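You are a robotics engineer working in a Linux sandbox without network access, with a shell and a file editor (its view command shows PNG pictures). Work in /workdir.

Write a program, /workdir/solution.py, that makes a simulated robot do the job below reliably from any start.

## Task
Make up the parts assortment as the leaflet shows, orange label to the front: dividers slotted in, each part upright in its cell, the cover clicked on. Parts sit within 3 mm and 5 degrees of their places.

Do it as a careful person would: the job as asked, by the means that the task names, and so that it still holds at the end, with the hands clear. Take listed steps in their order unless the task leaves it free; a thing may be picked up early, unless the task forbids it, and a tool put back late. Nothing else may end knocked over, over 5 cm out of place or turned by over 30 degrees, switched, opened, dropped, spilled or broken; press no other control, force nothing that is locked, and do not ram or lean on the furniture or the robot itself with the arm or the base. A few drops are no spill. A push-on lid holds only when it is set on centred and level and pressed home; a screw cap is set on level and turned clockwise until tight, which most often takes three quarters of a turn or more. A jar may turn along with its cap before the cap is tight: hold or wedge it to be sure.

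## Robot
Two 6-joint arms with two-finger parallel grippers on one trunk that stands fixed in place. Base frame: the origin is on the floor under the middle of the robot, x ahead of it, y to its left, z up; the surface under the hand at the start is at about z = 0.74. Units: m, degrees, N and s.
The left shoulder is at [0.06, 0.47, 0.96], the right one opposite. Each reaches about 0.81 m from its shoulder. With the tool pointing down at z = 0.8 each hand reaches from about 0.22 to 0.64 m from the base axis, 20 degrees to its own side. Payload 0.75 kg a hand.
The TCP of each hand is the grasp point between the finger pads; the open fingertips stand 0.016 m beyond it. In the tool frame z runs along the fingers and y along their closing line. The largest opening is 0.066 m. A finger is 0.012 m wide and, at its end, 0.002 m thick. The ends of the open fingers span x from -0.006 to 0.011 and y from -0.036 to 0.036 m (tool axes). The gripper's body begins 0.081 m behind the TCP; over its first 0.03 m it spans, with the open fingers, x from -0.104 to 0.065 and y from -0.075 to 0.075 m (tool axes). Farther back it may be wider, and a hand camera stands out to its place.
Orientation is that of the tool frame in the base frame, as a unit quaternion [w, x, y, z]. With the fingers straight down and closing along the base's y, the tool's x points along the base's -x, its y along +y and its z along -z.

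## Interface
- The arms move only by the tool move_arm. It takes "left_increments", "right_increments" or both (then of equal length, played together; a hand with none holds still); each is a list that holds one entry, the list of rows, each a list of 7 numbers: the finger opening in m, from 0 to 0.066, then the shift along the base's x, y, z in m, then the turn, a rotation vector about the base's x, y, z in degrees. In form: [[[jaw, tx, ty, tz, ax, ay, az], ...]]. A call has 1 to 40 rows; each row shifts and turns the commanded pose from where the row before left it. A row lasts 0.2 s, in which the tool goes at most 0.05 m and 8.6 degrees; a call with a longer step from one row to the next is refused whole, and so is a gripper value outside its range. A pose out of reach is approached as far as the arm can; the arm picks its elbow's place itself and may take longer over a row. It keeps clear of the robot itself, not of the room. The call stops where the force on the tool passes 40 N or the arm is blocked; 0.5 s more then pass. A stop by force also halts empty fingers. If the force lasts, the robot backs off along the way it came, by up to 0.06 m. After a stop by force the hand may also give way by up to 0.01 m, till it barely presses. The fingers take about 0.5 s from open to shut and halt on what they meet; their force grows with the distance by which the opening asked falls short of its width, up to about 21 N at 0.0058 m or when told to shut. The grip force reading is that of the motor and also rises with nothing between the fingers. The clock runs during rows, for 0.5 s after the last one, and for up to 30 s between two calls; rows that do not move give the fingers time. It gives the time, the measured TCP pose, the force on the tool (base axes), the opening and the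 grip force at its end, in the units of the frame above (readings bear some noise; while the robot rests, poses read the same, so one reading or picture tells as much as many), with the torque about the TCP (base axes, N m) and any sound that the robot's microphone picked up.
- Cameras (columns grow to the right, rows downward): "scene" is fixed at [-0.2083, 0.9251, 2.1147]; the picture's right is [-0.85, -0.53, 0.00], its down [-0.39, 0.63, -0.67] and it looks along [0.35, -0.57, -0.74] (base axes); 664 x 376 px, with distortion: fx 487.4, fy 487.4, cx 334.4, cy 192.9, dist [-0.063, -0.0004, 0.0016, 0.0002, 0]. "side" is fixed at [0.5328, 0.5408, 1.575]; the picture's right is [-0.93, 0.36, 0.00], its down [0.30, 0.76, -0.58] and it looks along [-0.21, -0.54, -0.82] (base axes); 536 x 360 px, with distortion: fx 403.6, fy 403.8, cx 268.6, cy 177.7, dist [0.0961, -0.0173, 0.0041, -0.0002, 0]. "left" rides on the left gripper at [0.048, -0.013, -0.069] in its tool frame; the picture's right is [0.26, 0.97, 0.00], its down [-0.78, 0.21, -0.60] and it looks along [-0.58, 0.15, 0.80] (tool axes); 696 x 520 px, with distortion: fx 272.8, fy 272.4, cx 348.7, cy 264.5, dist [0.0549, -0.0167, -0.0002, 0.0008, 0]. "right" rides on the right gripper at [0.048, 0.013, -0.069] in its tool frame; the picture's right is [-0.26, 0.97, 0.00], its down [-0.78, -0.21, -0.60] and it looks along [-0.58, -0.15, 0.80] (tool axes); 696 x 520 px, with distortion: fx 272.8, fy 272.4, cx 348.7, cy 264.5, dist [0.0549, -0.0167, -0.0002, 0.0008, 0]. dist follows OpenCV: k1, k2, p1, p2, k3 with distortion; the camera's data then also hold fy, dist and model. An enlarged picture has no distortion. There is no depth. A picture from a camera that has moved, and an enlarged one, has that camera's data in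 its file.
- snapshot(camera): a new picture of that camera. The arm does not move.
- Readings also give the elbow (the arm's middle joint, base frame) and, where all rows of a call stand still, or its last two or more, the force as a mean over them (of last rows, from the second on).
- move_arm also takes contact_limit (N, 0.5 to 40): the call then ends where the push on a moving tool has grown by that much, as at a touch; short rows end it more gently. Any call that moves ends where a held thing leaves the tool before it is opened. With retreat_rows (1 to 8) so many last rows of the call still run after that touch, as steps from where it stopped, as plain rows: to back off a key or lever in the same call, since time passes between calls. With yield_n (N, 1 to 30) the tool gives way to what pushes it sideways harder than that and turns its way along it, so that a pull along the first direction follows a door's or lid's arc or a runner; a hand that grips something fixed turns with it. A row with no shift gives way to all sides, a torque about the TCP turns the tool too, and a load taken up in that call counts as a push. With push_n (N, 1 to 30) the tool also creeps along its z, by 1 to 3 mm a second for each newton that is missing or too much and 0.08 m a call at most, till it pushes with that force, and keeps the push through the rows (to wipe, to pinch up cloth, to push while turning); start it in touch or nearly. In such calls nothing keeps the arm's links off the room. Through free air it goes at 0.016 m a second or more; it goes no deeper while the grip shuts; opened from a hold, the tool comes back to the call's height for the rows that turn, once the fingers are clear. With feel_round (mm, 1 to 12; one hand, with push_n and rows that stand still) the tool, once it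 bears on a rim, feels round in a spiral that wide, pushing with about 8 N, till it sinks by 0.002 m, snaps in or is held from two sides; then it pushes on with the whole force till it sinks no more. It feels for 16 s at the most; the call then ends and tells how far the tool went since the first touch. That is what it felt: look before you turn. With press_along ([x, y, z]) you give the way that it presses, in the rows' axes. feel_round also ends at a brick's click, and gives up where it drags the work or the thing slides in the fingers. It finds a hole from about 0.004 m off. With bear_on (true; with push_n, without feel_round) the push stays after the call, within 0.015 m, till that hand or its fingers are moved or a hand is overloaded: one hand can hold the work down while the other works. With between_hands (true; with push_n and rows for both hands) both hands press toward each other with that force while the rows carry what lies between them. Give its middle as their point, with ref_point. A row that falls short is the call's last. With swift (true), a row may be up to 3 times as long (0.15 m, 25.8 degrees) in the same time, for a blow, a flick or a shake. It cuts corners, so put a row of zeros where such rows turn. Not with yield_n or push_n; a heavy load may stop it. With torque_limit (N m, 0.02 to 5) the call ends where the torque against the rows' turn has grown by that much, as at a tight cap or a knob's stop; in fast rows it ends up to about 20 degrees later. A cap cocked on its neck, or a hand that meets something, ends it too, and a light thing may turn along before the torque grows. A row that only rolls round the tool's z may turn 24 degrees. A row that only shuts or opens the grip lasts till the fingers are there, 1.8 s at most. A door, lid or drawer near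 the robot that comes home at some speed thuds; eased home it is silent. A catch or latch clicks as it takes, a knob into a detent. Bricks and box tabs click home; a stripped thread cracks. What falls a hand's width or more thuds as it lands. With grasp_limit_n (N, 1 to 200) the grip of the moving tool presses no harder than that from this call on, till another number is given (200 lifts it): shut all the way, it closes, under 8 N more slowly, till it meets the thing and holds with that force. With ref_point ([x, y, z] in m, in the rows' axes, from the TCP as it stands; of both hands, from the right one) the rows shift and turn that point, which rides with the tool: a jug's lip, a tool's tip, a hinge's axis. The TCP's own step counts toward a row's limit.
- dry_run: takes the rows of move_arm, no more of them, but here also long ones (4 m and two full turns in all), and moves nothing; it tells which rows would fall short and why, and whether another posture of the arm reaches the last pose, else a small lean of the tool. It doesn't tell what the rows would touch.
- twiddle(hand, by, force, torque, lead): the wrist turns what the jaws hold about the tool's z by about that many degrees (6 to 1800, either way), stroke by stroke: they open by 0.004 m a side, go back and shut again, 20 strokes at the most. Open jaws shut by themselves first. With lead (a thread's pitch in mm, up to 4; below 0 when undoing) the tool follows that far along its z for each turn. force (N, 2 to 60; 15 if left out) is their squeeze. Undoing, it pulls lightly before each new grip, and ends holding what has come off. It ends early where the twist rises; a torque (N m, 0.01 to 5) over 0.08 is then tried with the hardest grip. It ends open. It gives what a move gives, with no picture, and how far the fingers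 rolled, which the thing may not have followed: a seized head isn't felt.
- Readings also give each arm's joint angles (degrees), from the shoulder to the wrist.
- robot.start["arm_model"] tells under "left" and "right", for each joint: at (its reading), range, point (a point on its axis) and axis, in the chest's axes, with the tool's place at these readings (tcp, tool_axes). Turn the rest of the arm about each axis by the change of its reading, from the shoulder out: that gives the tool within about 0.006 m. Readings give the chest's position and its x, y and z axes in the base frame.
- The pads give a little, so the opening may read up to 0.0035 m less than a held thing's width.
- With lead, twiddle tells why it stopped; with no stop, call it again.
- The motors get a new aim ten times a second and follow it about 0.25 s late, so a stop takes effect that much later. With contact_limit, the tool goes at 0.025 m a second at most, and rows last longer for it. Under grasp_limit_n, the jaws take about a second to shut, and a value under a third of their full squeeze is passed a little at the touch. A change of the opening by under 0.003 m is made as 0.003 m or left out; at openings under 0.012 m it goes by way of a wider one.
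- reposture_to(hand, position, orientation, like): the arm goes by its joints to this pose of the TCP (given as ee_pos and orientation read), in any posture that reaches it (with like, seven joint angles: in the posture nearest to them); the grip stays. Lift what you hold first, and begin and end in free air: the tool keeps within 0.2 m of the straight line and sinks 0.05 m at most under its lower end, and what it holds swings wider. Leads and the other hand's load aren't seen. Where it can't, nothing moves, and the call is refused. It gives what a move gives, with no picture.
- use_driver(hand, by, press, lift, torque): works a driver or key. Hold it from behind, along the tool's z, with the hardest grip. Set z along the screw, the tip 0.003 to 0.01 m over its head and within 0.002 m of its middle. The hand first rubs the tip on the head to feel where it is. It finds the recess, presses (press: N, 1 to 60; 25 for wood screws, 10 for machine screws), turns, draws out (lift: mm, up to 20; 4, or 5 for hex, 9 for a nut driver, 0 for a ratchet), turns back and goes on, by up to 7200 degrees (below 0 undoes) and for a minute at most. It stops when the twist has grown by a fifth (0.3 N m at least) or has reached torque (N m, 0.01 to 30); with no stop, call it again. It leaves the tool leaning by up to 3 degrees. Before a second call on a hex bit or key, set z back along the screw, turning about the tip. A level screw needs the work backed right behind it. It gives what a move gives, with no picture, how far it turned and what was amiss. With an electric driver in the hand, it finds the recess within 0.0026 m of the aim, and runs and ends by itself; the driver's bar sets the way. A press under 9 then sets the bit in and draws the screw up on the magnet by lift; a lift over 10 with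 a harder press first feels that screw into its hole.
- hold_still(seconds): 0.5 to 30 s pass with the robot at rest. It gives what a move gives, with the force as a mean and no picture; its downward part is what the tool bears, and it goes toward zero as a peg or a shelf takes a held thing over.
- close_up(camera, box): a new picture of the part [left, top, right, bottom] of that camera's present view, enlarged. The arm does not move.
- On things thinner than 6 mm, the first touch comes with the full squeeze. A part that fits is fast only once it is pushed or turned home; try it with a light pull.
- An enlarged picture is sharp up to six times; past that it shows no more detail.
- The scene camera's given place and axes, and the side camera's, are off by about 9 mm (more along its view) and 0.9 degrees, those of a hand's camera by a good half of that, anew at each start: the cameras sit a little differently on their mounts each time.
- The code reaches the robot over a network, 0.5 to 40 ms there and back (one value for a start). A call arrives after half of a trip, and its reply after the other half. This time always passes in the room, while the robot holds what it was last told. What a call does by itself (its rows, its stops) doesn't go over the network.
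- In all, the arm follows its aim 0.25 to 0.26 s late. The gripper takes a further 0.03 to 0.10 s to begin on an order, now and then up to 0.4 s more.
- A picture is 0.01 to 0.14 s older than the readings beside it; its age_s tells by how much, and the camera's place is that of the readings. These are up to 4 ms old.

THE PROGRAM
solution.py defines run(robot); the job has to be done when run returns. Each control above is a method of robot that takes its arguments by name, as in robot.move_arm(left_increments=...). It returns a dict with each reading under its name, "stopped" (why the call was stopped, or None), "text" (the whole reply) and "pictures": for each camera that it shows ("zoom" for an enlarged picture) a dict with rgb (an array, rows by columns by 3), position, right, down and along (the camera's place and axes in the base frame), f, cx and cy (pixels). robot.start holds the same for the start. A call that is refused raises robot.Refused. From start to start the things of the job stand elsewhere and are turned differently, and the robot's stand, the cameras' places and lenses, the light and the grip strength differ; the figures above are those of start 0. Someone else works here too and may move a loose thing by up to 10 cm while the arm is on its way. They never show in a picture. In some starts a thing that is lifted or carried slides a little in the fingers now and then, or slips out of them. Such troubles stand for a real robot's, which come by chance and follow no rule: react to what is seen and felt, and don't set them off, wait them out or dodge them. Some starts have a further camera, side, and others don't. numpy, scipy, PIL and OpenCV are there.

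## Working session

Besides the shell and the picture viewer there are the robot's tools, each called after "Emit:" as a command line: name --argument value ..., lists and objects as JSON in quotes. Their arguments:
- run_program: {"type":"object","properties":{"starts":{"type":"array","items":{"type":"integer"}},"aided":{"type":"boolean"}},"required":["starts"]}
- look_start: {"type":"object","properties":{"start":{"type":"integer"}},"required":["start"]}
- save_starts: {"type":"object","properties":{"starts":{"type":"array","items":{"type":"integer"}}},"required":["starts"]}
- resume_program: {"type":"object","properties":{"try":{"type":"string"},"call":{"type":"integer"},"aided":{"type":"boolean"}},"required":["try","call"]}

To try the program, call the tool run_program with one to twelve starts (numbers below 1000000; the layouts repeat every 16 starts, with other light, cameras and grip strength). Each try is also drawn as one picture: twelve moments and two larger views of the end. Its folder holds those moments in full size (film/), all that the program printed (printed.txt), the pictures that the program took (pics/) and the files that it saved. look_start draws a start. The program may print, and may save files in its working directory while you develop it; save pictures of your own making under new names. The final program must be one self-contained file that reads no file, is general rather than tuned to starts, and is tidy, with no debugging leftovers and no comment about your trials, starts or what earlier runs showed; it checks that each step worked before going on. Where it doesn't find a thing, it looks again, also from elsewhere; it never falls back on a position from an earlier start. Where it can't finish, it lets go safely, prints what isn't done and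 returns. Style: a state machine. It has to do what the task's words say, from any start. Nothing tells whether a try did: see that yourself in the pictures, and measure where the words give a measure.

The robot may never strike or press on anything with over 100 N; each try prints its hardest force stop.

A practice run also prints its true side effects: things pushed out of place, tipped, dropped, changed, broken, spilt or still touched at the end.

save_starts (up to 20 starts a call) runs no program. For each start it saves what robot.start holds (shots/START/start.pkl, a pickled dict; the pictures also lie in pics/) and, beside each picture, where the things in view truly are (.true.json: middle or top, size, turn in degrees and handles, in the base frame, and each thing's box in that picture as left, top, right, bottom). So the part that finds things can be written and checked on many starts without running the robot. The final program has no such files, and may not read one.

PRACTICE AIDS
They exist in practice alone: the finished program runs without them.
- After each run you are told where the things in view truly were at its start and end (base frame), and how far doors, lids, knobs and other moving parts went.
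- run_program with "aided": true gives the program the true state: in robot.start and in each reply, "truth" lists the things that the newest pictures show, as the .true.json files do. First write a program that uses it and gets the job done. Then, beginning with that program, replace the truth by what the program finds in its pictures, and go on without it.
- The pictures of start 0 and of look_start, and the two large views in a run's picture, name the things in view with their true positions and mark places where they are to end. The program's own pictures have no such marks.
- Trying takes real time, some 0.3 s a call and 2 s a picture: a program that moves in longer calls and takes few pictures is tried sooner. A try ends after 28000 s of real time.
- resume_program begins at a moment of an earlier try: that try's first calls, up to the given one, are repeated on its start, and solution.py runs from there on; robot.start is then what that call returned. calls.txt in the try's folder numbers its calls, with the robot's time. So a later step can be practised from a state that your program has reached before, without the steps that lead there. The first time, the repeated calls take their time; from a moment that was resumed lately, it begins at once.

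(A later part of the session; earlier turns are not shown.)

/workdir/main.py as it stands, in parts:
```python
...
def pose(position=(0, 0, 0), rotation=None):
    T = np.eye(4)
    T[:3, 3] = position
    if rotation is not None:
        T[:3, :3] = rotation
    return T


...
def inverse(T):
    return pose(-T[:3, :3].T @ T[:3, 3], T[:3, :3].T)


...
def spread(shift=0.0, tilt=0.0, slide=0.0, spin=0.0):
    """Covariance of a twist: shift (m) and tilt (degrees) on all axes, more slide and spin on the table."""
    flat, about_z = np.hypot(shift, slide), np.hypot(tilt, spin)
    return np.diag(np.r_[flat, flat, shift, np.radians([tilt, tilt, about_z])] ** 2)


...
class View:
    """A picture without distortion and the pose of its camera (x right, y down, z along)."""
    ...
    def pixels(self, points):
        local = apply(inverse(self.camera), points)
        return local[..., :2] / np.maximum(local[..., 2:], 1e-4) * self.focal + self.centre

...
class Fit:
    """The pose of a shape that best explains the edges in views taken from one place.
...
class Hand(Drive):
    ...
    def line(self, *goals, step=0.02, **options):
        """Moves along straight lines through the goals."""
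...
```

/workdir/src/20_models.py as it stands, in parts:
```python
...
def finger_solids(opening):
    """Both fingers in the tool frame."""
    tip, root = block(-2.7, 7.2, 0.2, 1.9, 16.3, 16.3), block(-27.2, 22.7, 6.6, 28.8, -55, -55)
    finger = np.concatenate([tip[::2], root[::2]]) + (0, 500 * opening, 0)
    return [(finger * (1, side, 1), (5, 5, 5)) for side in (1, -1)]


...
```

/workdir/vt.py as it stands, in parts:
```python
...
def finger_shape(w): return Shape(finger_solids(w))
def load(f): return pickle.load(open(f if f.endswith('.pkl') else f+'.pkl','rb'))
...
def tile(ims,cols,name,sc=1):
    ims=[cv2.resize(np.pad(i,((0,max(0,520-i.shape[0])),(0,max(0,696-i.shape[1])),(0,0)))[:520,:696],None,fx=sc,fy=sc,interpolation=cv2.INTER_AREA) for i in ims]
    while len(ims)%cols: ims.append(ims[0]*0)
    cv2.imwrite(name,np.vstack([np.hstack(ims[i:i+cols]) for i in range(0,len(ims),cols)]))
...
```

View /workdir/my/a.png

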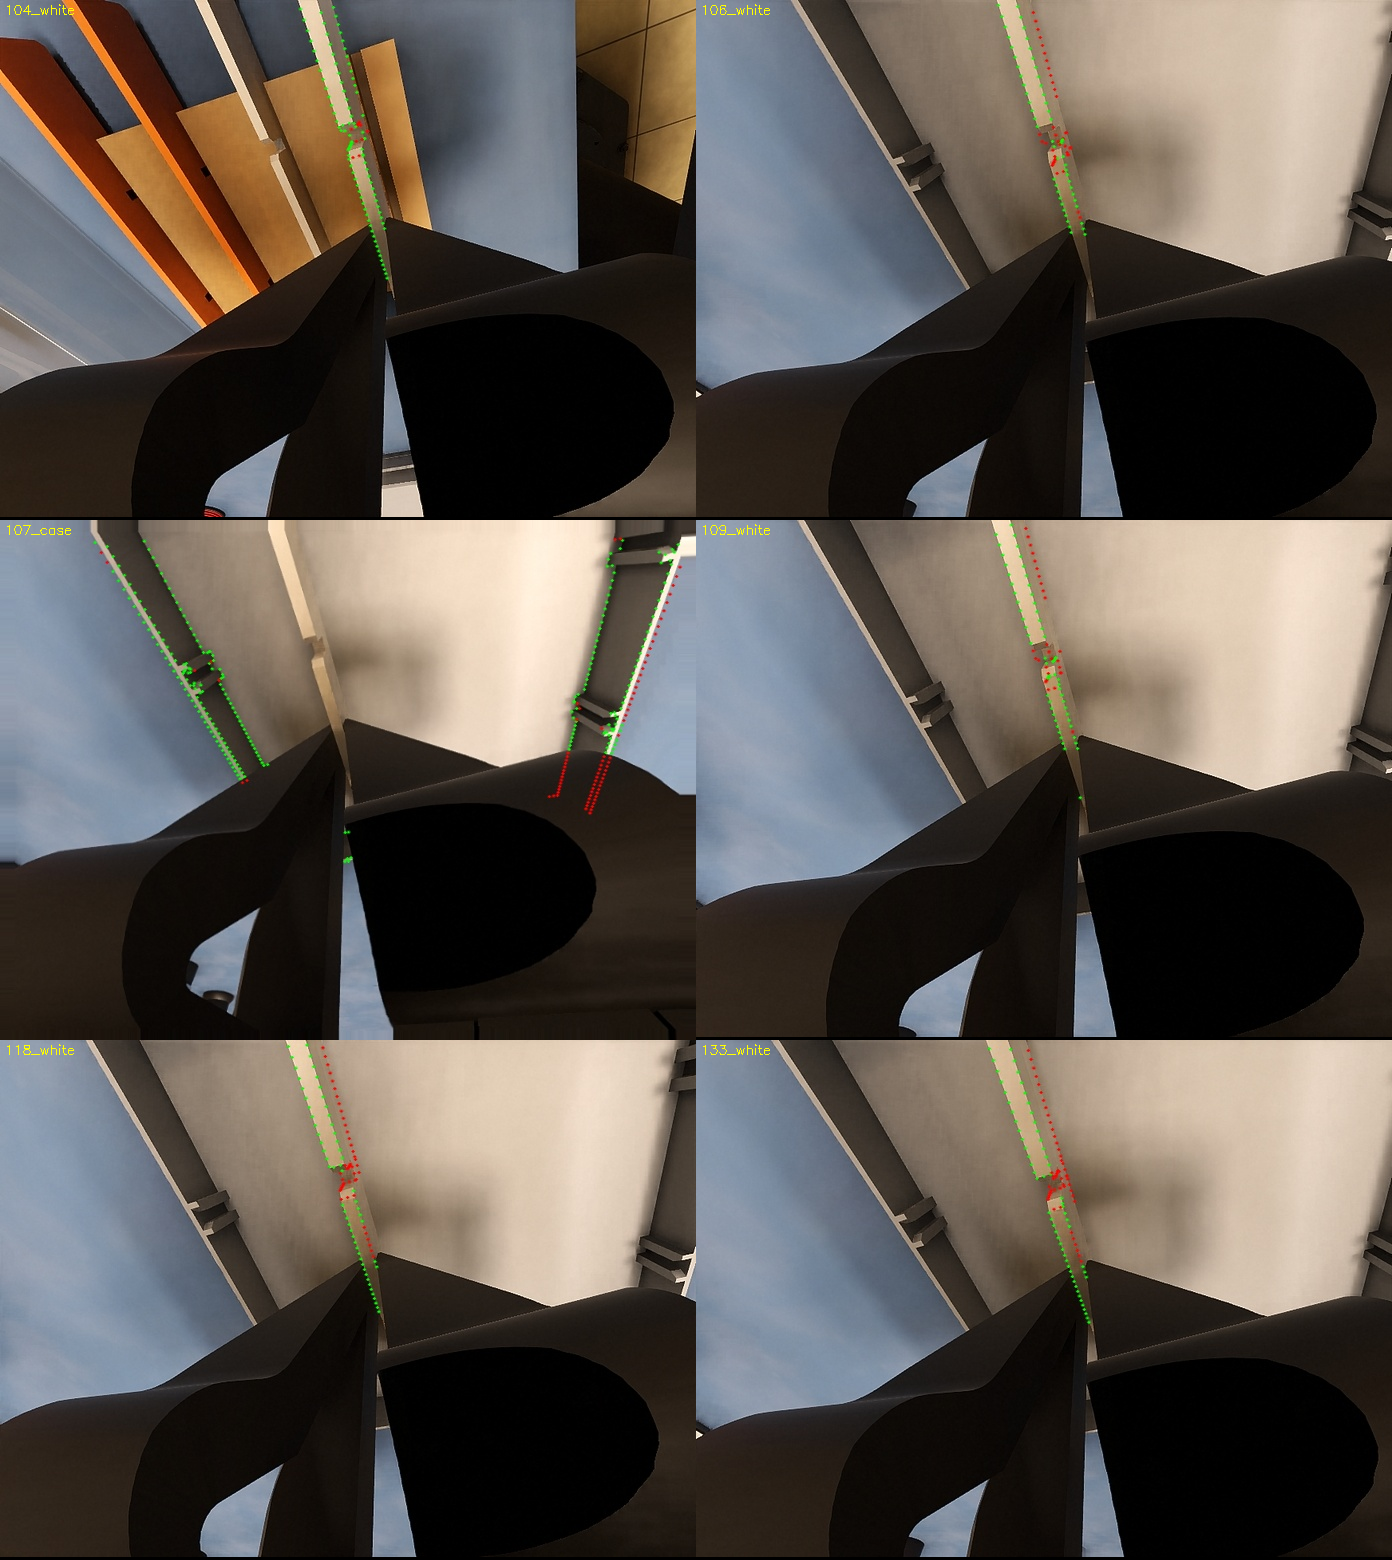

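```bash
cd /workdir && sed -n '/read_label/,$p' runs/017_start3/log.txt | cut -c1-200
```

```text
 read_label 71 t74
   fit 73 measure case e0.90 c0.87 v1.00 n455 OK (414.5 -39.0 0.3 y85.0 t0.3) d [-0.97  0.17  0.29 -0.07 -0.32 -0.07]
  case (414.5 -39.0 0.3 y-95.0 t0.3) edge 0.19200000000000006
DRAG 74 t78 case right pitch 0 cost -7.7 (414.5 -39.0 0.3 y-95.0 t0.3) -> (335.0 0.0 0.0 y-90.0 t0.0)
   fit 76 measure case e0.83 c0.61 v0.49 n291 OK (415.1 -38.9 0.5 y-95.0 t0.2) d [ 0.65  0.09  0.5   0.11  0.19 -0.03]
   fit 78 measure case e0.68 c0.52 v0.31 n267 OK (414.9 -39.3 0.5 y-95.1 t0.3) d [-0.19 -0.41  0.53  0.01  0.34 -0.08]
   settle 80 True [1.2 1.8 2.4|-0.0] [0.3 -0.4 2.1|-0.0] [-0.4 -1.3 -0.7|-0.0]
   jaw 81 0.0 -> 2.3 moved [-0.52 -0.33  0.07]
   jaw 83 14.0 -> 14.4 moved [-4.49  2.08 -0.04]
   fit 86 measure case e0.94 c0.76 v0.81 n360 OK (343.7 -4.5 0.5 y-90.6 t0.3) d [ 0.56 -0.98  0.5   0.05  0.25  0.06]
PICK 86 t91 white divider right pitch 0 cost 2.5 (286.5 -280.1 4.3 y-76.0 t0.1) -> (369.3 -4.7 4.4 y-90.6 t0.3)
   fit 88 measure stand e0.92 c0.51 v0.76 n355 OK (331.2 -268.5 0.0 y-76.0 t0.5) d [-3.34 -0.42  0.01  0.1   0.54 -0.03]
   fit 89 measure white divider e0.87 c0.59 v0.52 n173 OK (283.2 -280.8 4.7 y-76.0 t0.5) d [-0.03 -0.28  0.27 -0.38 -0.18  0.04]
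   fit 91 measure white divider e0.88 c0.53 v0.41 n210 OK (283.4 -280.8 4.8 y-76.0 t0.5) d [ 0.2   0.01  0.08 -0.16 -0.09 -0.08]
   settle 92 True [-0.5 -3.2 -1.7|0.2] [-0.2 -0.4 0.3|-0.1]
   jaw 93 0.0 -> 1.8 moved [-0.01  0.38  0.39]
   fit 95 measure_load white divider e0.73 c0.61 v0.38 n126 OK (286.5 -280.0 41.9 y-76.1 t0.4) d [ 0.5   1.01 -0.16  0.32  0.25  0.03]
 carry 95 t99
   fit 97 measure_load white divider e0.70 c0.56 v0.38 n121 OK (366.7 -5.1 35.4 y-90.4 t1.1) d [ 0.21  0.45 -0.33  1.31  0.11  0.05]
   fit 98 measure case e0.76 c0.66 v0.36 n252 OK (343.4 -4.1 0.5 y-90.7 t0.1) d [-0.34  0.38  0.48  0.03  0.12 -0.05]
 insert 98 t103
   fit 100 measure_load white divider e0.70 c0.52 v0.37 n110 OK (369.7 -6.4 26.3 y-90.7 t0.1) d [-0.05 -0.09 -0.83  0.37  0.05  0.08]
   fit 101 measure case e0.75 c0.64 v0.34 n225 OK (343.1 -4.0 0.6 y-90.7 t0.1) d [-0.32  0.06  0.58 -0.01  0.08  0.02]
   settle 102 True [-1.1 2.0 1.2|0.0] [0.4 0.7 0.8|-0.0]
   line 103 None miss [-1.02 -2.32 -4.6  -0.66  0.43 -0.02] F [-0.5, -1.1, 5.3] w 0.002
   fit 105 measure_load white divider e0.76 c0.54 v0.40 n128 OK (368.2 -4.0 23.4 y-90.9 t2.5) d [ 0.28  1.01  0.88  2.86  0.07 -0.21]
   fit 106 measure case e0.75 c0.63 v0.32 n231 OK (343.0 -5.8 0.8 y-91.1 t0.1) d [-0.05 -1.81  0.82 -0.12  0.06 -0.44]
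   settle 107 True [0.3 -1.1 4.3|-0.2] [-0.6 0.5 -3.4|0.0]
   line 108 None miss [-2.62 -2.79 -4.44 -0.72  0.62 -0.1 ] F [1.4, 0.7, 6.3] w 0.002
   line 109 None miss [ -2.96  -2.58 -13.37  -0.74   0.78   0.01] F [2.0, 2.2, 15.8] w 0.0018
   fit 111 measure_load white divider e0.79 c0.52 v0.43 n125 OK (367.3 -7.0 18.6 y-91.1 t0.9) d [ 0.    1.26 -2.45  1.24  0.16 -0.27]
   fit 112 measure case e0.74 c0.64 v0.34 n221 OK (342.8 -7.4 0.9 y-91.4 t0.2) d [-0.24 -1.57  0.89 -0.04  0.21 -0.34]
   settle 114 True [0.8 -0.6 9.2|-0.4] [-0.4 1.3 1.2|0.2] [-0.3 -0.5 1.4|0.0]
   line 115 None miss [-1.24 -1.83 -6.63 -0.42  0.5  -0.03] F [-1.0, -0.1, 3.0] w 0.0018
   fit 117 measure_load white divider e0.78 c0.53 v0.43 n125 OK (368.7 -4.7 31.3 y-91.5 t1.5) d [ 0.25  0.59 -0.69  1.28 -0.05  0.01]
   fit 118 measure case e0.74 c0.67 v0.37 n254 OK (342.9 -8.0 0.7 y-91.5 t0.1) d [ 0.1  -0.56  0.69 -0.02  0.1  -0.1 ]
   settle 123 True [-0.4 -3.2 -3.7|-0.0] [-0.8 -0.5 -5.1|0.2] [0.2 -1.9 0.3|-0.1] [0.9 0.6 3.7|-0.2] [0.9 0.1 -0.7|0.2] [-0.6 0.4 0.4|-0.1]
   line 124 None miss [ 0.49  0.24 -1.67 -0.48  0.23  0.04] F [2.5, 2.8, 1.9] w 0.0018
   line 125 None miss [ -0.16  -0.82 -10.55  -0.48   0.06   0.04] F [-8.7, -14.7, 8.8] w 0.0018
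   fit 127 measure_load white divider e0.76 c0.58 v0.45 n123 OK (366.6 -11.2 28.2 y-91.5 t1.0) d [-0.41 -0.05 -0.48  1.4   0.13 -0.02]
   fit 128 measure case e0.74 c0.65 v0.38 n256 OK (342.5 -9.3 0.6 y-91.8 t0.2) d [-0.4  -1.33  0.61 -0.01  0.17 -0.3 ]
   settle 129 True [1.3 1.5 -0.7|-0.3] [-0.8 -0.1 -3.3|0.0]
   line 130 None miss [-1.61 -1.83 -3.04 -0.74  0.56 -0.08] F [-5.6, -6.5, 1.4] w 0.0018
   line 131 None miss [ -2.44  -3.21 -10.23  -0.99   0.78  -0.24] F [-2.7, -7.1, 9.5] w 0.0018
 withdraw 132 t129
   fit 134 measure_load white divider e0.57 c0.63 v0.53 n121 OK (368.1 -6.6 75.3 y-92.2 t2.0) d [ 0.37  3.24  0.73  2.18 -0.09  0.19]
 carry 134 t130
   fit 136 measure_load white divider e0.67 c0.77 v0.47 n119 OK (371.0 -3.6 37.1 y87.4 t4.2) d [ 0.85  4.46 -4.69  3.49 -0.11 -0.53]
   fit 137 measure case e0.89 c0.78 v0.60 n295 OK (341.7 -13.7 0.3 y-92.6 t0.1) d [-0.83 -4.42  0.33 -0.02  0.08 -0.74]
 insert 137 t135
   fit 139 measure_load white divider e0.66 c0.75 v0.46 n127 OK (366.2 -15.7 30.6 y87.6 t1.4) d [ 0.2   0.33  0.2  -1.09  0.01  0.08]
   fit 140 measure case e0.86 c0.78 v0.49 n266 OK (341.8 -13.6 0.7 y-92.7 t0.3) d [ 0.12  0.12  0.7   0.05  0.27 -0.08]
   settle 143 True [1.2 0.1 -3.1|-0.3] [-1.3 -0.2 0.9|0.2] [1.0 0.9 0.2|0.1] [-0.8 0.4 0.1|-0.1]
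   line 144 None miss [-0.28 -0.99 -2.78 -0.42  0.19  0.05] F [0.1, 0.2, 2.0] w 0.0018
   line 145 None miss [-0.05 -0.27 -6.35 -0.03  0.08 -0.01] F [-6.4, -7.6, 6.4] w 0.0018
   fit 147 measure_load white divider e0.63 c0.73 v0.49 n127 OK (366.3 -17.0 28.7 y87.0 t2.0) d [-0.12 -0.37 -1.22 -1.83  0.21 -0.26]
   fit 148 measure case e0.87 c0.79 v0.49 n269 OK (341.5 -13.5 0.3 y-92.5 t0.4) d [-0.25  0.1   0.3   0.03  0.35  0.12]
   settle 149 True [0.7 1.2 -1.7|0.5] [-0.2 -0.7 0.1|-0.0]
   line 150 None miss [-0.85 -0.42 -3.17 -0.09  0.2  -0.27] F [1.5, 1.3, 2.0] w 0.0018
   line 151 None miss [-0.54 -0.72 -5.6  -0.03  0.07 -0.02] F [-2.4, -1.9, 6.2] w 0.002
 release 151 t145
   jaw 152 14.0 -> 13.9 moved [ 0.11  0.44 -2.8 ]
   fit 154 measure case e0.87 c0.77 v0.64 n322 OK (341.2 -13.7 0.3 y-92.5 t0.1) d [-0.32 -0.24  0.31 -0.02  0.15  0.03]
   fit 155 measure white divider e0.74 c0.86 v0.84 n179 OK (367.7 -14.6 4.4 y88.0 t0.3) d [ 0.98  0.22  0.18 -0.16  0.14  0.51]
  CHECK white divider True [ 0.98  0.22  0.18 -0.16  0.14  0.51]
PICK 155 t148 white divider right pitch 1 cost 1.9 (315.2 -272.5 4.2 y-76.0 t0.5) -> (315.7 -12.6 4.4 y-92.5 t0.1)
   fit 157 measure stand e0.95 c0.53 v0.77 n286 OK (331.8 -268.3 0.2 y-76.0 t0.5) d [ 0.59  0.2   0.23  0.1   0.5  -0.05]
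   fit 158 measure white divider e0.91 c0.55 v0.53 n191 OK (315.8 -272.5 4.5 y-76.0 t0.5) d [ 0.01 -0.17  0.17 -0.31 -0.07  0.06]
   fit 160 measure white divider e0.89 c0.49 v0.43 n205 OK (315.8 -272.5 4.5 y-76.0 t0.5) d [-0.01 -0.04  0.01 -0.15 -0.14 -0.04]
   settle 161 True [-1.4 -0.1 -2.9|-0.0] [-0.1 -0.3 -1.4|0.0]
   jaw 162 0.0 -> 1.8 moved [0.15 0.72 0.07]
   fit 164 measure_load white divider e0.73 c0.55 v0.38 n124 OK (316.0 -272.7 42.3 y-76.2 t0.3) d [ 0.89  0.76  0.08  0.66  0.18 -0.07]
 carry 164 t156
   fit 166 measure_load white divider e0.84 c0.59 v0.36 n108 OK (313.6 -12.2 31.9 y-92.4 t0.3) d [-0.12  0.35 -0.98  0.16 -0.08 -0.05]
   fit 167 measure case e0.61 c0.54 v0.42 n315 BAD (341.9 -12.9 0.3 y-92.5 t0.2) d [ 0.71  0.88  0.27  0.15  0.04 -0.02]
 search 167 t160
   fit 171 <genexpr> case e0.72 c0.77 v0.99 n499 OK (341.9 -12.3 -0.3 y87.5 t0.1) d [-3.11 -7.28 -0.27  0.11 -0.06 -2.47]
 carry 171 t168
   fit 174 measure_load white divider e0.84 c0.63 v0.38 n107 OK (313.7 -13.2 34.8 y-91.9 t0.6) d [-0.1   0.06  0.2   1.05 -0.03  0.24]
   fit 175 measure case e0.61 c0.54 v0.45 n314 BAD (341.9 -12.8 0.1 y-92.5 t0.1) d [-0.03 -0.55  0.14  0.12 -0.03 -0.05]
 search 175 t175
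   fit 179 <genexpr> case e0.71 c0.77 v0.98 n498 OK (342.1 -12.0 -0.2 y87.5 t0.1) d [-2.89 -6.99 -0.17  0.11 -0.04 -2.46]
 carry 179 t182
   fit 182 measure_load white divider e0.85 c0.59 v0.35 n109 OK (315.9 -11.0 32.2 y-92.3 t0.6) d [-0.09  0.02  0.   -0.4   0.04 -0.05]
   fit 183 measure case e0.61 c0.55 v0.42 n322 BAD (341.9 -12.6 0.4 y-92.5 t0.1) d [-0.25 -0.6   0.36  0.14  0.   -0.02]
 search 183 t190
   fit 187 <genexpr> case e0.72 c0.77 v0.98 n493 OK (341.8 -12.2 -0.3 y87.5 t0.1) d [-3.22 -7.21 -0.26  0.13 -0.06 -2.48]
 carry 187 t197
   fit 190 measure_load white divider e0.85 c0.60 v0.35 n107 OK (314.1 -13.0 34.0 y-92.1 t0.6) d [ 0.09 -0.25 -0.02 -0.08 -0.07 -0.04]
   fit 191 measure case e0.61 c0.55 v0.44 n316 BAD (341.8 -12.8 0.1 y-92.6 t0.1) d [-0.   -0.55  0.1   0.1  -0.04 -0.08]
 search 191 t204
   fit 195 <genexpr> case e0.72 c0.77 v0.99 n503 OK (341.9 -12.2 -0.2 y87.5 t0.1) d [-3.12 -7.16 -0.23  0.14 -0.04 -2.46]
 carry 195 t211
   fit 198 measure_load white divider e0.83 c0.60 v0.34 n108 OK (316.8 -10.9 34.0 y-92.2 t0.6) d [ 0.31  0.11  0.04 -0.11 -0.06  0.06]
   fit 199 measure case e0.62 c0.54 v0.42 n322 BAD (341.9 -12.7 0.2 y-92.5 t0.2) d [ 0.02 -0.55  0.15  0.15 -0.03 -0.03]
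 search 199 t218
   fit 203 <genexpr> case e0.72 c0.77 v0.99 n491 OK (342.0 -12.1 -0.2 y87.5 t0.1) d [-3.04 -7.06 -0.23  0.12 -0.07 -2.47]
 carry 203 t225
   fit 206 measure_load white divider e0.83 c0.60 v0.35 n108 OK (315.6 -8.7 35.4 y-92.5 t0.2) d [-0.22  0.02 -0.51 -0.01  0.05 -0.05]
   fit 207 measure case e0.62 c0.55 v0.42 n328 BAD (342.0 -12.8 0.3 y-92.5 t0.1) d [ 0.07 -0.71  0.25  0.13 -0.03 -0.01]
 search 207 t232
   fit 211 <genexpr> case e0.71 c0.77 v0.99 n501 OK (341.9 -12.2 -0.1 y87.5 t0.1) d [-3.08 -7.19 -0.15  0.1  -0.06 -2.48]
 carry 211 t240
   fit 214 measure_load white divider e0.85 c0.59 v0.35 n107 OK (317.3 -13.7 36.2 y-92.2 t1.0) d [ 0.3  -0.33 -0.44 -0.57 -0.05 -0.09]
   fit 215 measure case e0.63 c0.54 v0.46 n325 OK (341.8 -12.6 0.0 y-92.6 t0.4) d [-0.17 -0.39  0.03  0.21 -0.35 -0.08]
 insert 215 t247
   fit 217 measure_load white divider e0.83 c0.61 v0.38 n110 OK (316.5 -9.6 29.4 y-92.5 t1.2) d [-0.23  0.03  1.03  0.7   0.03  0.05]
   fit 218 measure case e0.61 c0.52 v0.38 n317 BAD (342.0 -12.7 0.2 y-92.5 t0.1) d [ 0.2  -0.11  0.25  0.15 -0.02  0.08]
 withdraw 218 t249
   fit 220 measure_load white divider e0.69 c0.63 v0.35 n106 OK (315.0 -14.2 70.9 y-92.5 t0.4) d [-0.02  0.4   0.23  0.33 -0.07  0.14]
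 carry 220 t251
   fit 222 measure_load white divider e0.84 c0.61 v0.34 n108 OK (319.9 -11.5 42.2 y-92.8 t0.8) d [-0.06 -0.27 -0.19 -0.17  0.07 -0.07]
   fit 223 measure case e0.66 c0.55 v0.46 n327 OK (341.8 -12.6 0.1 y-92.6 t0.4) d [ 0.01 -0.04  0.1   0.14 -0.32 -0.01]
 insert 223 t253
   fit 225 measure_load white divider e0.82 c0.59 v0.34 n108 OK (316.8 -13.4 27.9 y-92.9 t0.2) d [ 0.1  -0.03  0.01 -0.16 -0.09 -0.04]
   fit 226 measure case e0.61 c0.52 v0.41 n302 BAD (342.0 -12.9 0.2 y-92.5 t0.2) d [ 0.25 -0.24  0.21  0.16 -0.04  0.02]
 withdraw 226 t255
   fit 228 measure_load white divider e0.69 c0.64 v0.34 n109 OK (316.0 -14.0 71.5 y-93.1 t0.6) d [-0.13  0.25 -0.23  0.23 -0.02  0.03]
 carry 228 t257
   fit 230 measure_load white divider e0.76 c0.59 v0.34 n121 OK (317.7 -10.1 45.5 y-92.5 t1.0) d [-0.03 -0.09  0.38 -0.26  0.    0.  ]
   fit 231 measure case e0.66 c0.56 v0.43 n343 OK (341.7 -12.6 0.1 y-92.6 t0.3) d [-0.03 -0.02  0.05  0.18 -0.29  0.  ]
 insert 231 t260
   fit 233 measure_load white divider e0.82 c0.59 v0.35 n120 OK (316.1 -9.5 31.5 y-92.6 t0.7) d [-0.15 -0.29  0.16 -0.04  0.04  0.05]
   fit 234 measure case e0.62 c0.53 v0.39 n315 OK (341.8 -12.7 0.3 y-92.5 t0.1) d [ 0.03 -0.02  0.33  0.15 -0.02  0.07]
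   settle 236 True [0.3 -1.8 -4.2|0.1] [1.7 0.4 -0.3|-0.1] [0.3 -0.7 1.6|-0.1]
   line 237 None miss [ 0.17  0.87  0.33  0.12 -0.02 -0.12] F [-3.1, -1.8, 2.9] w 0.0018
   line 238 None miss [-0.2  -0.03 -4.2   0.1   0.12 -0.18] F [-2.1, -3.1, 8.3] w 0.0018
 release 238 t264
   jaw 239 13.8 -> 13.9 moved [-0.08 -0.74 -6.51]
   fit 241 measure case e0.65 c0.53 v0.50 n323 OK (341.7 -13.2 0.2 y-92.5 t0.3) d [-0.08 -0.54  0.23  0.2  -0.17 -0.04]
   fit 242 measure white divider e0.90 c0.71 v0.67 n181 OK (316.8 -11.6 4.7 y-92.3 t0.7) d [0.65 0.53 0.59 0.53 0.01 0.21]
  CHECK white divider True [0.65 0.53 0.59 0.53 0.01 0.21]
PICK 242 t267 orange divider right pitch 1 cost 1.9 (347.9 -264.4 4.1 y-76.0 t0.5) -> (340.4 -40.7 4.1 y177.5 t0.3)
   fit 244 measure stand e0.95 c0.64 v0.75 n183 OK (332.0 -268.3 0.5 y-76.2 t0.2) d [ 0.21 -0.01  0.51  0.04  0.16 -0.14]
   fit 245 measure orange divider e0.81 c0.68 v0.56 n167 OK (347.8 -264.8 4.2 y-76.2 t0.2) d [-0.22 -0.38 -0.28  0.1   0.03 -0.03]
   fit 247 measure orange divider e0.79 c0.59 v0.52 n185 OK (348.0 -263.1 4.3 y-75.9 t0.5) d [ 0.15  1.67  0.14 -0.63 -0.14  0.31]
   settle 248 True [-3.0 1.2 -2.0|0.0] [0.2 -0.2 -0.2|0.0]
   jaw 249 0.0 -> 1.8 moved [-0.17 -0.7  -0.08]
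   fit 251 measure_load orange divider e0.71 c0.57 v0.44 n105 OK (346.9 -262.6 40.3 y-76.3 t1.5) d [-0.02  2.26  1.38 -0.75 -0.17 -0.02]
 carry 251 t274
   fit 253 measure_load orange divider e0.98 c0.39 v0.41 n99 OK (336.5 -41.0 35.3 y177.4 t0.9) d [-2.4   0.44 -3.05 -0.22 -0.73 -0.01]
   fit 254 measure case e0.69 c0.75 v0.37 n385 OK (341.9 -13.8 0.8 y-92.5 t0.3) d [ 0.26 -0.57  0.82 -0.08  0.29  0.04]
 insert 254 t278
   fit 256 measure_load orange divider e0.97 c0.40 v0.46 n96 OK (343.3 -41.7 28.3 y177.4 t0.7) d [ 2.31 -0.05 -0.22  0.22 -1.33  0.09]
   fit 257 measure case e0.65 c0.75 v0.37 n329 OK (342.1 -13.6 0.6 y-92.5 t0.3) d [ 0.16  0.18  0.64  0.05  0.34 -0.01]
   settle 262 True [-1.9 0.7 -0.7|0.1] [0.9 0.5 -0.3|0.2] [1.2 -0.1 -0.5|-0.2] [-1.6 -0.9 -0.2|0.3] [-0.6 1.2 -0.1|-0.1] [-0.5 -0.4 -0.1|0.1]
   line 263 None miss [-1.1  -1.63 -9.07 -0.53  0.3   0.03] F [-0.4, -1.6, 11.6] w 0.002
   fit 265 measure_load orange divider e0.97 c0.39 v0.49 n102 OK (341.6 -41.9 26.9 y177.4 t1.4) d [ 1.36  0.41 -0.22  0.25 -2.07  0.06]
   fit 266 measure case e0.64 c0.75 v0.37 n326 OK (342.1 -13.3 0.6 y-92.4 t0.4) d [0.05 0.29 0.59 0.01 0.36 0.07]
   settle 268 True [0.2 1.2 0.7|0.2] [2.3 -0.1 -0.1|-0.3] [-0.0 -0.6 -0.6|0.1]
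   line 269 None miss [-0.99 -2.32 -5.97 -0.67  0.54  0.22] F [-0.5, -0.5, 8.8] w 0.0018
   fit 271 measure_load orange divider e0.95 c0.43 v0.50 n104 OK (341.9 -42.5 27.6 y178.0 t2.7) d [ 2.77 -0.34  1.03  0.03 -3.42  0.54]
   fit 272 measure case e0.73 c0.76 v0.37 n313 OK (341.9 -13.1 0.7 y-92.4 t0.5) d [-0.23  0.19  0.74 -0.12  0.5   0.07]
   settle 280 False [0.5 1.8 0.3|-0.3] [-2.3 -0.7 -1.1|-0.2] [1.0 0.5 1.2|0.2] [-1.8 0.8 -0.8|-0.2] [-0.8 -1.6 -0.9|0.1] [-1.9 -0.2 0.3|0.1] [1.3 0.5 0.9|-0.2] [-0.2 1.1 0.4|0.1] [1.4 -0.3 -0.2|-0.1]
   line 281 None miss [-1.24 -3.03 -7.76 -0.89  0.53 -0.07] F [0.8, 1.0, 9.4] w 0.0018
   fit 283 measure_load orange divider e0.93 c0.43 v0.50 n121 OK (340.2 -40.3 27.9 y176.6 t0.6) d [-0.92  0.39  0.31 -0.09 -0.22 -0.89]
   fit 284 measure case e0.73 c0.75 v0.38 n299 OK (342.1 -12.8 0.6 y-92.3 t0.6) d [ 0.23  0.27  0.63 -0.13  0.55  0.05]
   settle 288 True [1.1 -0.3 -0.2|1.1] [1.7 -1.0 -0.9|-0.0] [-2.2 0.0 -0.4|-0.4] [1.1 0.5 -0.3|0.1] [-0.3 0.1 0.2|0.1]
   line 289 None miss [-1.99 -2.15 -8.24 -0.95  0.41  0.21] F [-3.1, -3.4, 8.5] w 0.0018
   fit 291 measure_load orange divider e0.95 c0.43 v0.44 n111 OK (335.7 -41.9 26.3 y177.9 t1.9) d [-4.93 -0.02 -0.15 -0.01  1.22 -0.11]
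   fit 292 measure case e0.73 c0.75 v0.37 n293 OK (342.1 -13.1 0.6 y-92.3 t0.6) d [-0.09 -0.31  0.56 -0.14  0.62  0.03]
   settle 294 True [4.7 1.1 1.4|-0.2] [0.4 -1.2 1.4|-0.2] [-0.3 0.3 -1.2|0.2]
   line 295 None miss [ 0.24 -0.01 -0.59  0.03  0.06 -0.21] F [-3.1, -3.1, 2.1] w 0.0018
   line 296 None miss [-0.15 -1.3  -4.96 -0.44  0.14 -0.03] F [0.3, -0.4, 7.4] w 0.0018
 release 296 t310
   jaw 297 13.8 -> 13.9 moved [-0.82 -1.14 -4.86]
   fit 299 measure case e0.85 c0.77 v0.43 n386 OK (342.2 -12.4 0.8 y-92.4 t0.4) d [ 0.17  0.75  0.76  0.01  0.4  -0.16]
   fit 300 measure orange divider e0.92 c0.40 v0.78 n167 OK (340.7 -39.5 5.1 y177.6 t0.2) d [-0.38  0.34  0.36 -0.02 -0.21  0.09]
  CHECK orange divider True [-0.38  0.34  0.36 -0.02 -0.21  0.09]
PICK 300 t313 orange divider right pitch 0 cost 2.2 (380.1 -256.5 4.4 y-76.2 t0.2) -> (343.4 15.1 4.8 y177.6 t0.4)
   fit 302 measure stand e0.95 c0.69 v0.72 n93 OK (331.9 -268.3 0.8 y-76.1 t0.2) d [-0.11  0.01  0.8   0.13  0.19  0.07]
   fit 303 measure orange divider e0.83 c0.69 v0.59 n170 OK (379.5 -256.5 4.4 y-76.3 t0.2) d [-0.45 -0.04 -0.29 -0.27 -0.07 -0.22]
   fit 305 measure orange divider e0.79 c0.60 v0.47 n187 OK (379.7 -255.6 4.5 y-75.9 t0.7) d [ 0.2   0.85  0.13 -0.61 -0.16  0.4 ]
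   settle 307 True [-2.8 0.5 -1.5|0.4] [1.5 0.5 -0.5|0.1] [-0.6 -0.2 0.5|0.3]
   jaw 308 0.0 -> 1.8 moved [-0.88  0.14  0.6 ]
   fit 310 measure_load orange divider e0.68 c0.60 v0.36 n110 OK (381.1 -257.5 40.0 y-76.2 t0.5) d [ 0.81 -0.5  -0.19  1.39  0.4  -0.13]
 carry 310 t320
   fit 312 measure_load orange divider e0.96 c0.40 v0.44 n108 OK (341.1 16.8 36.2 y178.1 t1.9) d [ 1.39  0.54 -1.22 -0.04 -2.53  0.29]
   fit 313 measure case e0.89 c0.78 v0.53 n338 OK (342.9 -12.1 0.5 y-92.4 t0.3) d [ 0.64  0.28  0.46 -0.08  0.32  0.02]
 insert 313 t325
   fit 315 measure_load orange divider e0.96 c0.44 v0.43 n100 OK (342.5 14.2 28.2 y177.5 t0.5) d [-0.29 -0.   -0.17  0.02 -0.07 -0.12]
   fit 316 measure case e0.87 c0.79 v0.49 n339 OK (342.7 -12.2 0.5 y-92.4 t0.3) d [-0.19 -0.06  0.47 -0.03  0.27 -0.01]
   settle 317 True [1.3 1.0 -0.8|0.1] [-0.2 0.1 0.6|0.1]
   line 318 None miss [ 0.04 -0.03 -0.3  -0.05 -0.22  0.05] F [0.5, 0.7, 4.5] w 0.0018
   line 319 None miss [-0.24 -0.5  -3.54 -0.18  0.11 -0.14] F [0.0, -0.6, 6.9] w 0.002
 release 319 t329
   jaw 320 14.0 -> 13.9 moved [-0.74 -0.74 -5.39]
   fit 322 measure case e0.88 c0.77 v0.55 n371 OK (342.9 -11.9 0.3 y-92.5 t0.2) d [ 0.27  0.33  0.35  0.02  0.21 -0.1 ]
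   fit 323 measure orange divider e0.92 c0.39 v0.70 n167 OK (343.9 16.0 4.8 y177.5 t0.1) d [-0.32  0.36  0.45 -0.03 -0.28  0.05]
  CHECK orange divider True [-0.32  0.36  0.45 -0.03 -0.28  0.05]
PICK 323 t331 yellow transformer left pitch 21 cost 3.6 (487.3 127.9 -1.7 y90.8 t0.3) -> (391.5 -69.0 4.2 y87.5 t0.2)
   fit 326 measure yellow transformer e0.83 c0.60 v1.00 n282 OK (484.8 126.1 1.0 y90.7 t0.2) d [-2.53 -1.83  1.05  0.03  0.24 -0.04]
   fit 328 measure yellow transformer e0.82 c0.43 v1.00 n311 OK (484.7 126.1 1.3 y90.7 t0.2) d [-0.06  0.06  1.29  0.15  0.11 -0.05]
   settle 328 True [1.0 -0.1 0.6|-0.2]
   jaw 329 0.0 -> 35.5 moved [ 0.91 -0.09  0.28]
   fit 331 measure_load yellow transformer e0.80 c0.45 v1.00 n292 OK (481.5 129.2 24.5 y90.9 t1.4) d [-0.72  0.16  0.21  0.19 -0.21  0.07]
 give_up 331 t339
   jaw 332 66.0 -> 66.1 moved [-0.12  0.51  0.97]
END 334 calls 153 fits 342s real 31s cpu the yellow transformer can't be brought to its place
VERDICT FAIL 16 case [0.347, -0.007, 0.752] -92.0 long:0.5/0/0/t0 long:1.2/0/0/t0 short:1.1/-1/0/t0 short:1.2/0/0/t0 BAD silver:346.3/-85/-4/t0 BAD red:181.5/0/-4/t0 BAD yellow:217.7/3/-4/t0 BAD green
```

```bash
cd /workdir && cat vt.py | head -60; ls runs | tr '\n' ' '; ls runs/014_start*/ | grep -E '^f' | tr '\n' ' ' | cut -c1-600
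```

```text
from main import *
import pickle,time,glob,sys
np.set_printoptions(precision=3,suppress=True,linewidth=170)
def finger_shape(w): return Shape(finger_solids(w))
def load(f): return pickle.load(open(f if f.endswith('.pkl') else f+'.pkl','rb'))
def spread_of(view,T,cam_deg=3,cam_mm=6,xy_mm=0,yaw=0,tilt=0):
    B=np.zeros((6,12)); lever=T[:3,3]-view.eye
    for k in range(3):
        e=np.eye(3)[k]; B[:,k]=np.r_[np.cross(e,lever),e]*np.radians(cam_deg); B[k,3+k]=cam_mm/1000
    B[0,6]=B[1,7]=xy_mm/1000; B[5,8]=np.radians(yaw); B[3,9]=B[4,10]=np.radians(tilt)
    return B@B.T
def draw(view,shape,T,others=(),img=None,col=None):
    o=Outline(view,shape,T,list(others),1500); im=view.rgb[:,:,::-1].copy() if img is None else img
    if len(o.points)==0: return im
    pl,st=o.candidates(4); ok=(st*np.exp(-.5*(pl/1.5)**2)).max(1)
    for p,k in zip(o.pixels,ok): cv2.circle(im,(int(round(p[0]*16)),int(round(p[1]*16))),12,col or ((0,255,0) if k>0.5 else (0,0,255)),-1,cv2.LINE_AA,4)
    return im
def tile(ims,cols,name,sc=1):
    ims=[cv2.resize(np.pad(i,((0,max(0,520-i.shape[0])),(0,max(0,696-i.shape[1])),(0,0)))[:520,:696],None,fx=sc,fy=sc,interpolation=cv2.INTER_AREA) for i in ims]
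    while len(ims)%cols: ims.append(ims[0]*0)
    cv2.imwrite(name,np.vstack([np.hstack(ims[i:i+cols]) for i in range(0,len(ims),cols)]))
def calibrate(builder,P,free,groups,iters=8,reach0=8,prior=3.0,verbose=True,count=600):
    """groups: list of dict(views,T,spread,others). Jointly refines poses and the parameters in free. view.arg is passed to builder."""
    P=dict(P); P0=dict(P)
    for it in range(iters):
        cache={}
        def get(arg):
            if arg not in cache:
                B=(lambda Q:builder(Q)) if arg is None else (lambda Q:builder(Q,arg)); S=Shape(B(P)); dV=[]
                for k in free:
                    Q=dict(P); Q[k]+=0.01; dV.append((np.concatenate([c for c,_ in B(Q)])/1000-S.points)/0.01)
                cache[arg]=S,np.array(dV)
            return cache[arg]
        n=len(free); H=np.zeros((n+6*len(groups),)*2); b=np.zeros(len(H)); sc=[]
        H[:n,:n]+=np.eye(n)/prior**2; b[:n]+=np.array([P0[k]-P[k] for k in free])/prior**2
        reach=max(4,int(reach0*(1-it/iters*1.3)))
        for gi,g in enumerate(groups):
            sl=np.r_[np.arange(n),n+6*gi+np.arange(6)]; tot=[np.zeros(1)]
            W=np.linalg.inv(g['spread']+1e-12*np.eye(6)); H[np.ix_(sl[n:],sl[n:])]+=W; g.setdefault('T0',g['T']); b[sl[n:]]+=W@twist_between(g['T'],g['T0'])
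            for v in g['views']:
                S,dV=get(getattr(v,'arg',None))
                o=Outline(v,S,g['T'],g.get('others',[])+getattr(v,'others',[]),count)
                if len(o.points)<5: continue
                e,sh=S.sampled; e,sh=e[o.index],sh[o.index]
                Jp=o.jacobian(); dP=(dV[:,e[:,0]]*(1-sh)[:,None]+dV[:,e[:,1]]*sh[:,None])@g['T'][:3,:3].T
                J=np.c_[np.einsum('kij,ij->ik',dP,Jp[:,:3]),Jp]
                r=int(reach*max(1,v.focal[0]/600)); pl,st=o.candidates(r); w=st*np.exp(-.5*(pl/(0.35*r))**2); k=w.argmax(1); i=np.arange(len(k)); w=w[i,k]; d=pl[i,k]
                H[np.ix_(sl,sl)]+=0.2*(J.T*w)@J; b[sl]+=0.2*J.T@(w*d); tot.append(w)
            sc.append(np.concatenate(tot).mean())
        x=np.linalg.solve(H,b)
        for k,dx in zip(free,x): P[k]+=dx
        for gi,g in enumerate(groups): g['T']=moved(g['T'],x[n+6*gi:n+6*gi+6])
    sd=np.sqrt(np.diag(np.linalg.inv(H)))
    if verbose: print(' '.join(f'{k}={P[k]:.2f}({s:.2f})' for k,s in zip(free,sd))); print('scores',np.round(np.percentile(sc,[0,25,50,75,100]),2))
    return P
def views_of(prefix):
    fs=sorted(glob.glob(prefix+'_z*.pkl')); vs=[View(load(f)) for f in fs]
    for v in vs: v.camera=vs[0].camera
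    return vs
def lv(f):
002_start1 003_start0 004_start0 005_start0 006_start0 007_start10 008_start6 009_start6 010_start6 011_start10 012_start3 013_start3 014_start3 014_start9 015_start11 015_start3 016_start12 016_start13 016_start2 016_start4 016_start5 016_start6 016_start7 016_start9 017_start2 017_start3 film film.png fleft0_w.pkl fleft0_z.pkl fleft1_w.pkl fleft1_z.pkl fleft2_w.pkl fleft2_z.pkl fleft3_w.pkl fleft3_z.pkl fright0_w.pkl fright0_z.pkl fright1_w.pkl fright1_z.pkl fright2_w.pkl fright2_z.pkl fright3_w.pkl fright3_z.pkl film film.png fleft0_w.pkl fleft0_z.pkl fleft1_w.pkl fleft1_z.pkl fleft2_w.pkl fleft2_z.pkl fleft3_w.pkl fleft3_z.pkl fright0_w.pkl fright0_z.pkl fright1_w.pkl fright1_z.pkl fright2_w.pkl fright2_z.pkl fright3_w.pkl fright3_z.pkl 
```

```bash
cd /workdir && sed -n '60,80p' vt.py; cat > t20.py <<'E'
from vt import *
ims=[]
for side in ('right','left'):
  for k in range(4):
    d=load(f'runs/014_start3/f{side}{k}_w'); 
    if k==0 and side=='right': print(d.keys())
    v=View(d); im=np.clip(255*(v.rgb[:,:,::-1]/255.)**0.55,0,255).astype(np.uint8).copy()
    for x in range(0,696,100): cv2.line(im,(x,0),(x,8),(0,255,255)); cv2.putText(im,str(x),(x,20),0,0.4,(0,255,255))
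    for y in range(0,520,100): cv2.line(im,(0,y),(8,y),(0,255,255)); cv2.putText(im,str(y),(10,y),0,0.4,(0,255,255))
    ims.append(im)
tile(ims,2,'my/a.png',0.9)
E
python3 t20.py
```

```text
def lv(f):
    d=load(f); v=View(d); v.fingers=(finger_shape(d.get('width',0.066)),d['tool']); v.d=d; return v
dict_keys(['position', 'right', 'down', 'along', 'f', 'cx', 'cy', 'fy', 'dist', 'model', 'age_s', 'rgb', 'read', 'extra', 'way', 'side'])
```

View /workdir/my/a.png

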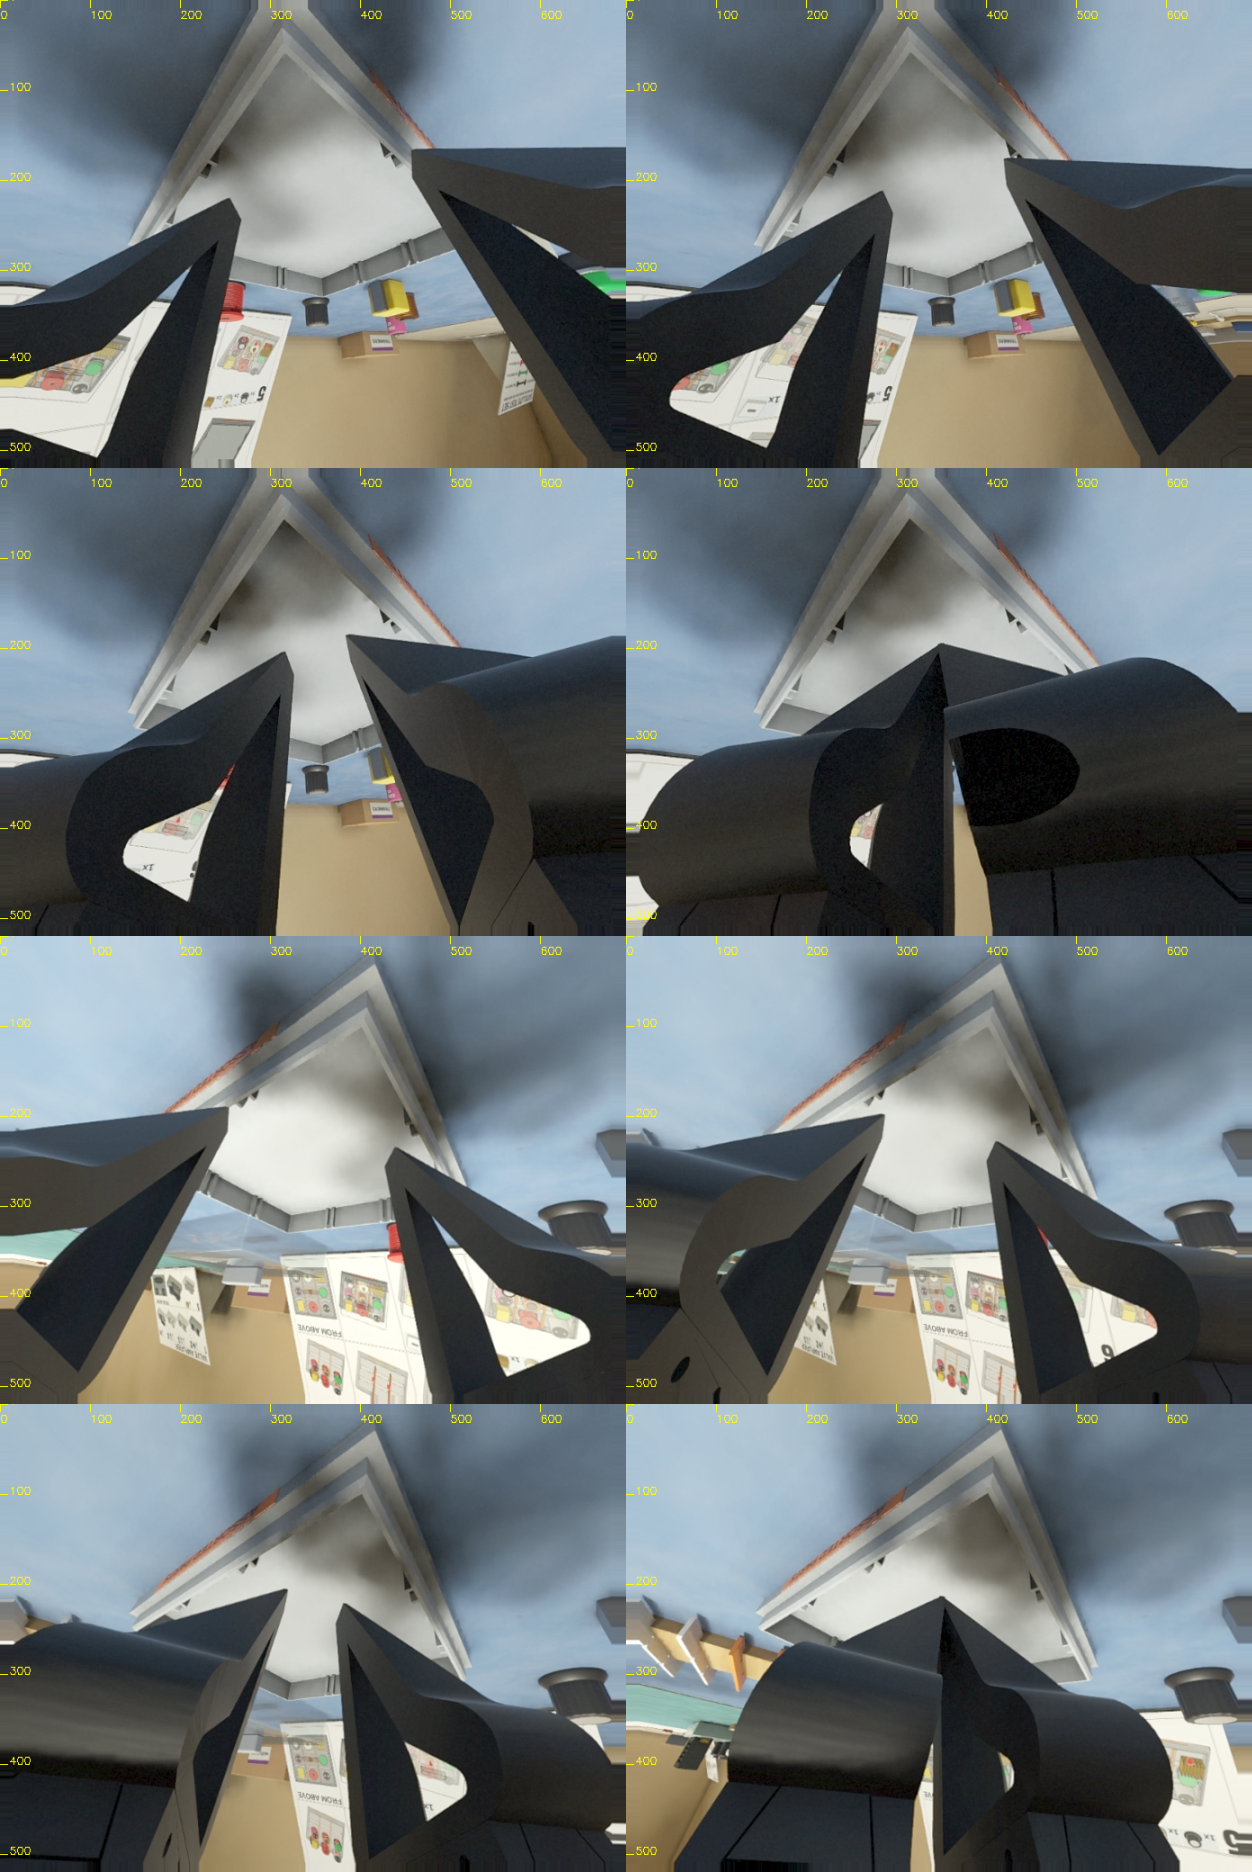

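```bash
cd /workdir && cat > t20.py <<'E'
from vt import *
from scipy.optimize import minimize
data=[]
for run in ('014_start3',):
 for side in ('right','left'):
  for k,w in enumerate((0.066,0.044,0.022,0.0)):
    d=load(f'runs/{run}/f{side}{k}_w'); r=d['read']
    q=r[side+'_orientation']; tool=pose(r[side+'_ee_pos'],Rotation.from_quat([*q[1:],q[0]]).as_matrix())
    v=View(d); w=r[side+'_grip_width']
    if k==0:
        f=Fit([v],finger_shape(w),tool,spread(0.004,0.45)); rel=inverse(f.T)@v.camera; print(side,f.score,rel[:3,3]*1e3)
    v.camera=rel; data.append((v,w,(v.rgb.astype(float).max(2)<95)))
def knuckle(p,w):
    x,z0,z1,xf,zf,y0,y1=p
    c=np.array([(a,y,b) for a,b in ((x,z0),(x,z1),(xf,zf),(0,zf),(0,z1)) for y in (y0,y1)])+(0,500*w,0)
    return [c*(1,s,1) for s in (1,-1)]
def mask(v,w,p):
    m=np.zeros(v.size[::-1],np.uint8)
    for c in [s for s,_ in finger_solids(w)]+knuckle(p,w):
        cv2.fillConvexPoly(m,cv2.convexHull(np.clip(v.pixels(c/1000)*8,-3e5,3e5).astype(np.int32)),255,cv2.LINE_AA,3)
    return m/255.
def cost(p):
    t=0
    for v,w,dark in data:
        m=mask(v,w,p)[180:400,20:-20]; d=dark[180:400,20:-20]
        t+=np.sum(3*d*(1-m)+(1-d)*m)
    return t/1000
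p=np.array([29,-46,-58,18,-34,6,29.]); print(cost(p))
r=minimize(cost,p,method='Powell',options=dict(xtol=0.2,ftol=1e-3,maxfev=500)); p=r.x; print(p,r.fun)
ims=[]
for v,w,dark in data:
    im=np.clip(255*(v.rgb[:,:,::-1]/255.)**0.55,0,255).astype(np.uint8).copy()
    cv2.drawContours(im,cv2.findContours((mask(v,w,p)>.5).astype(np.uint8),cv2.RETR_LIST,cv2.CHAIN_APPROX_NONE)[0],-1,(0,255,0)); ims.append(im)
tile(ims,4,'my/a.png',0.55)
E
python3 t20.py
```

```text
right 0.9761971019352922 [ 40.211   9.533 -66.465]
left 0.8681451707681425 [ 48.057 -12.096 -70.835]
347.1823647058823
[ 25.507 -44.994 -61.19   18.001 -34.001   4.917  27.203] 332.0503803921569
```

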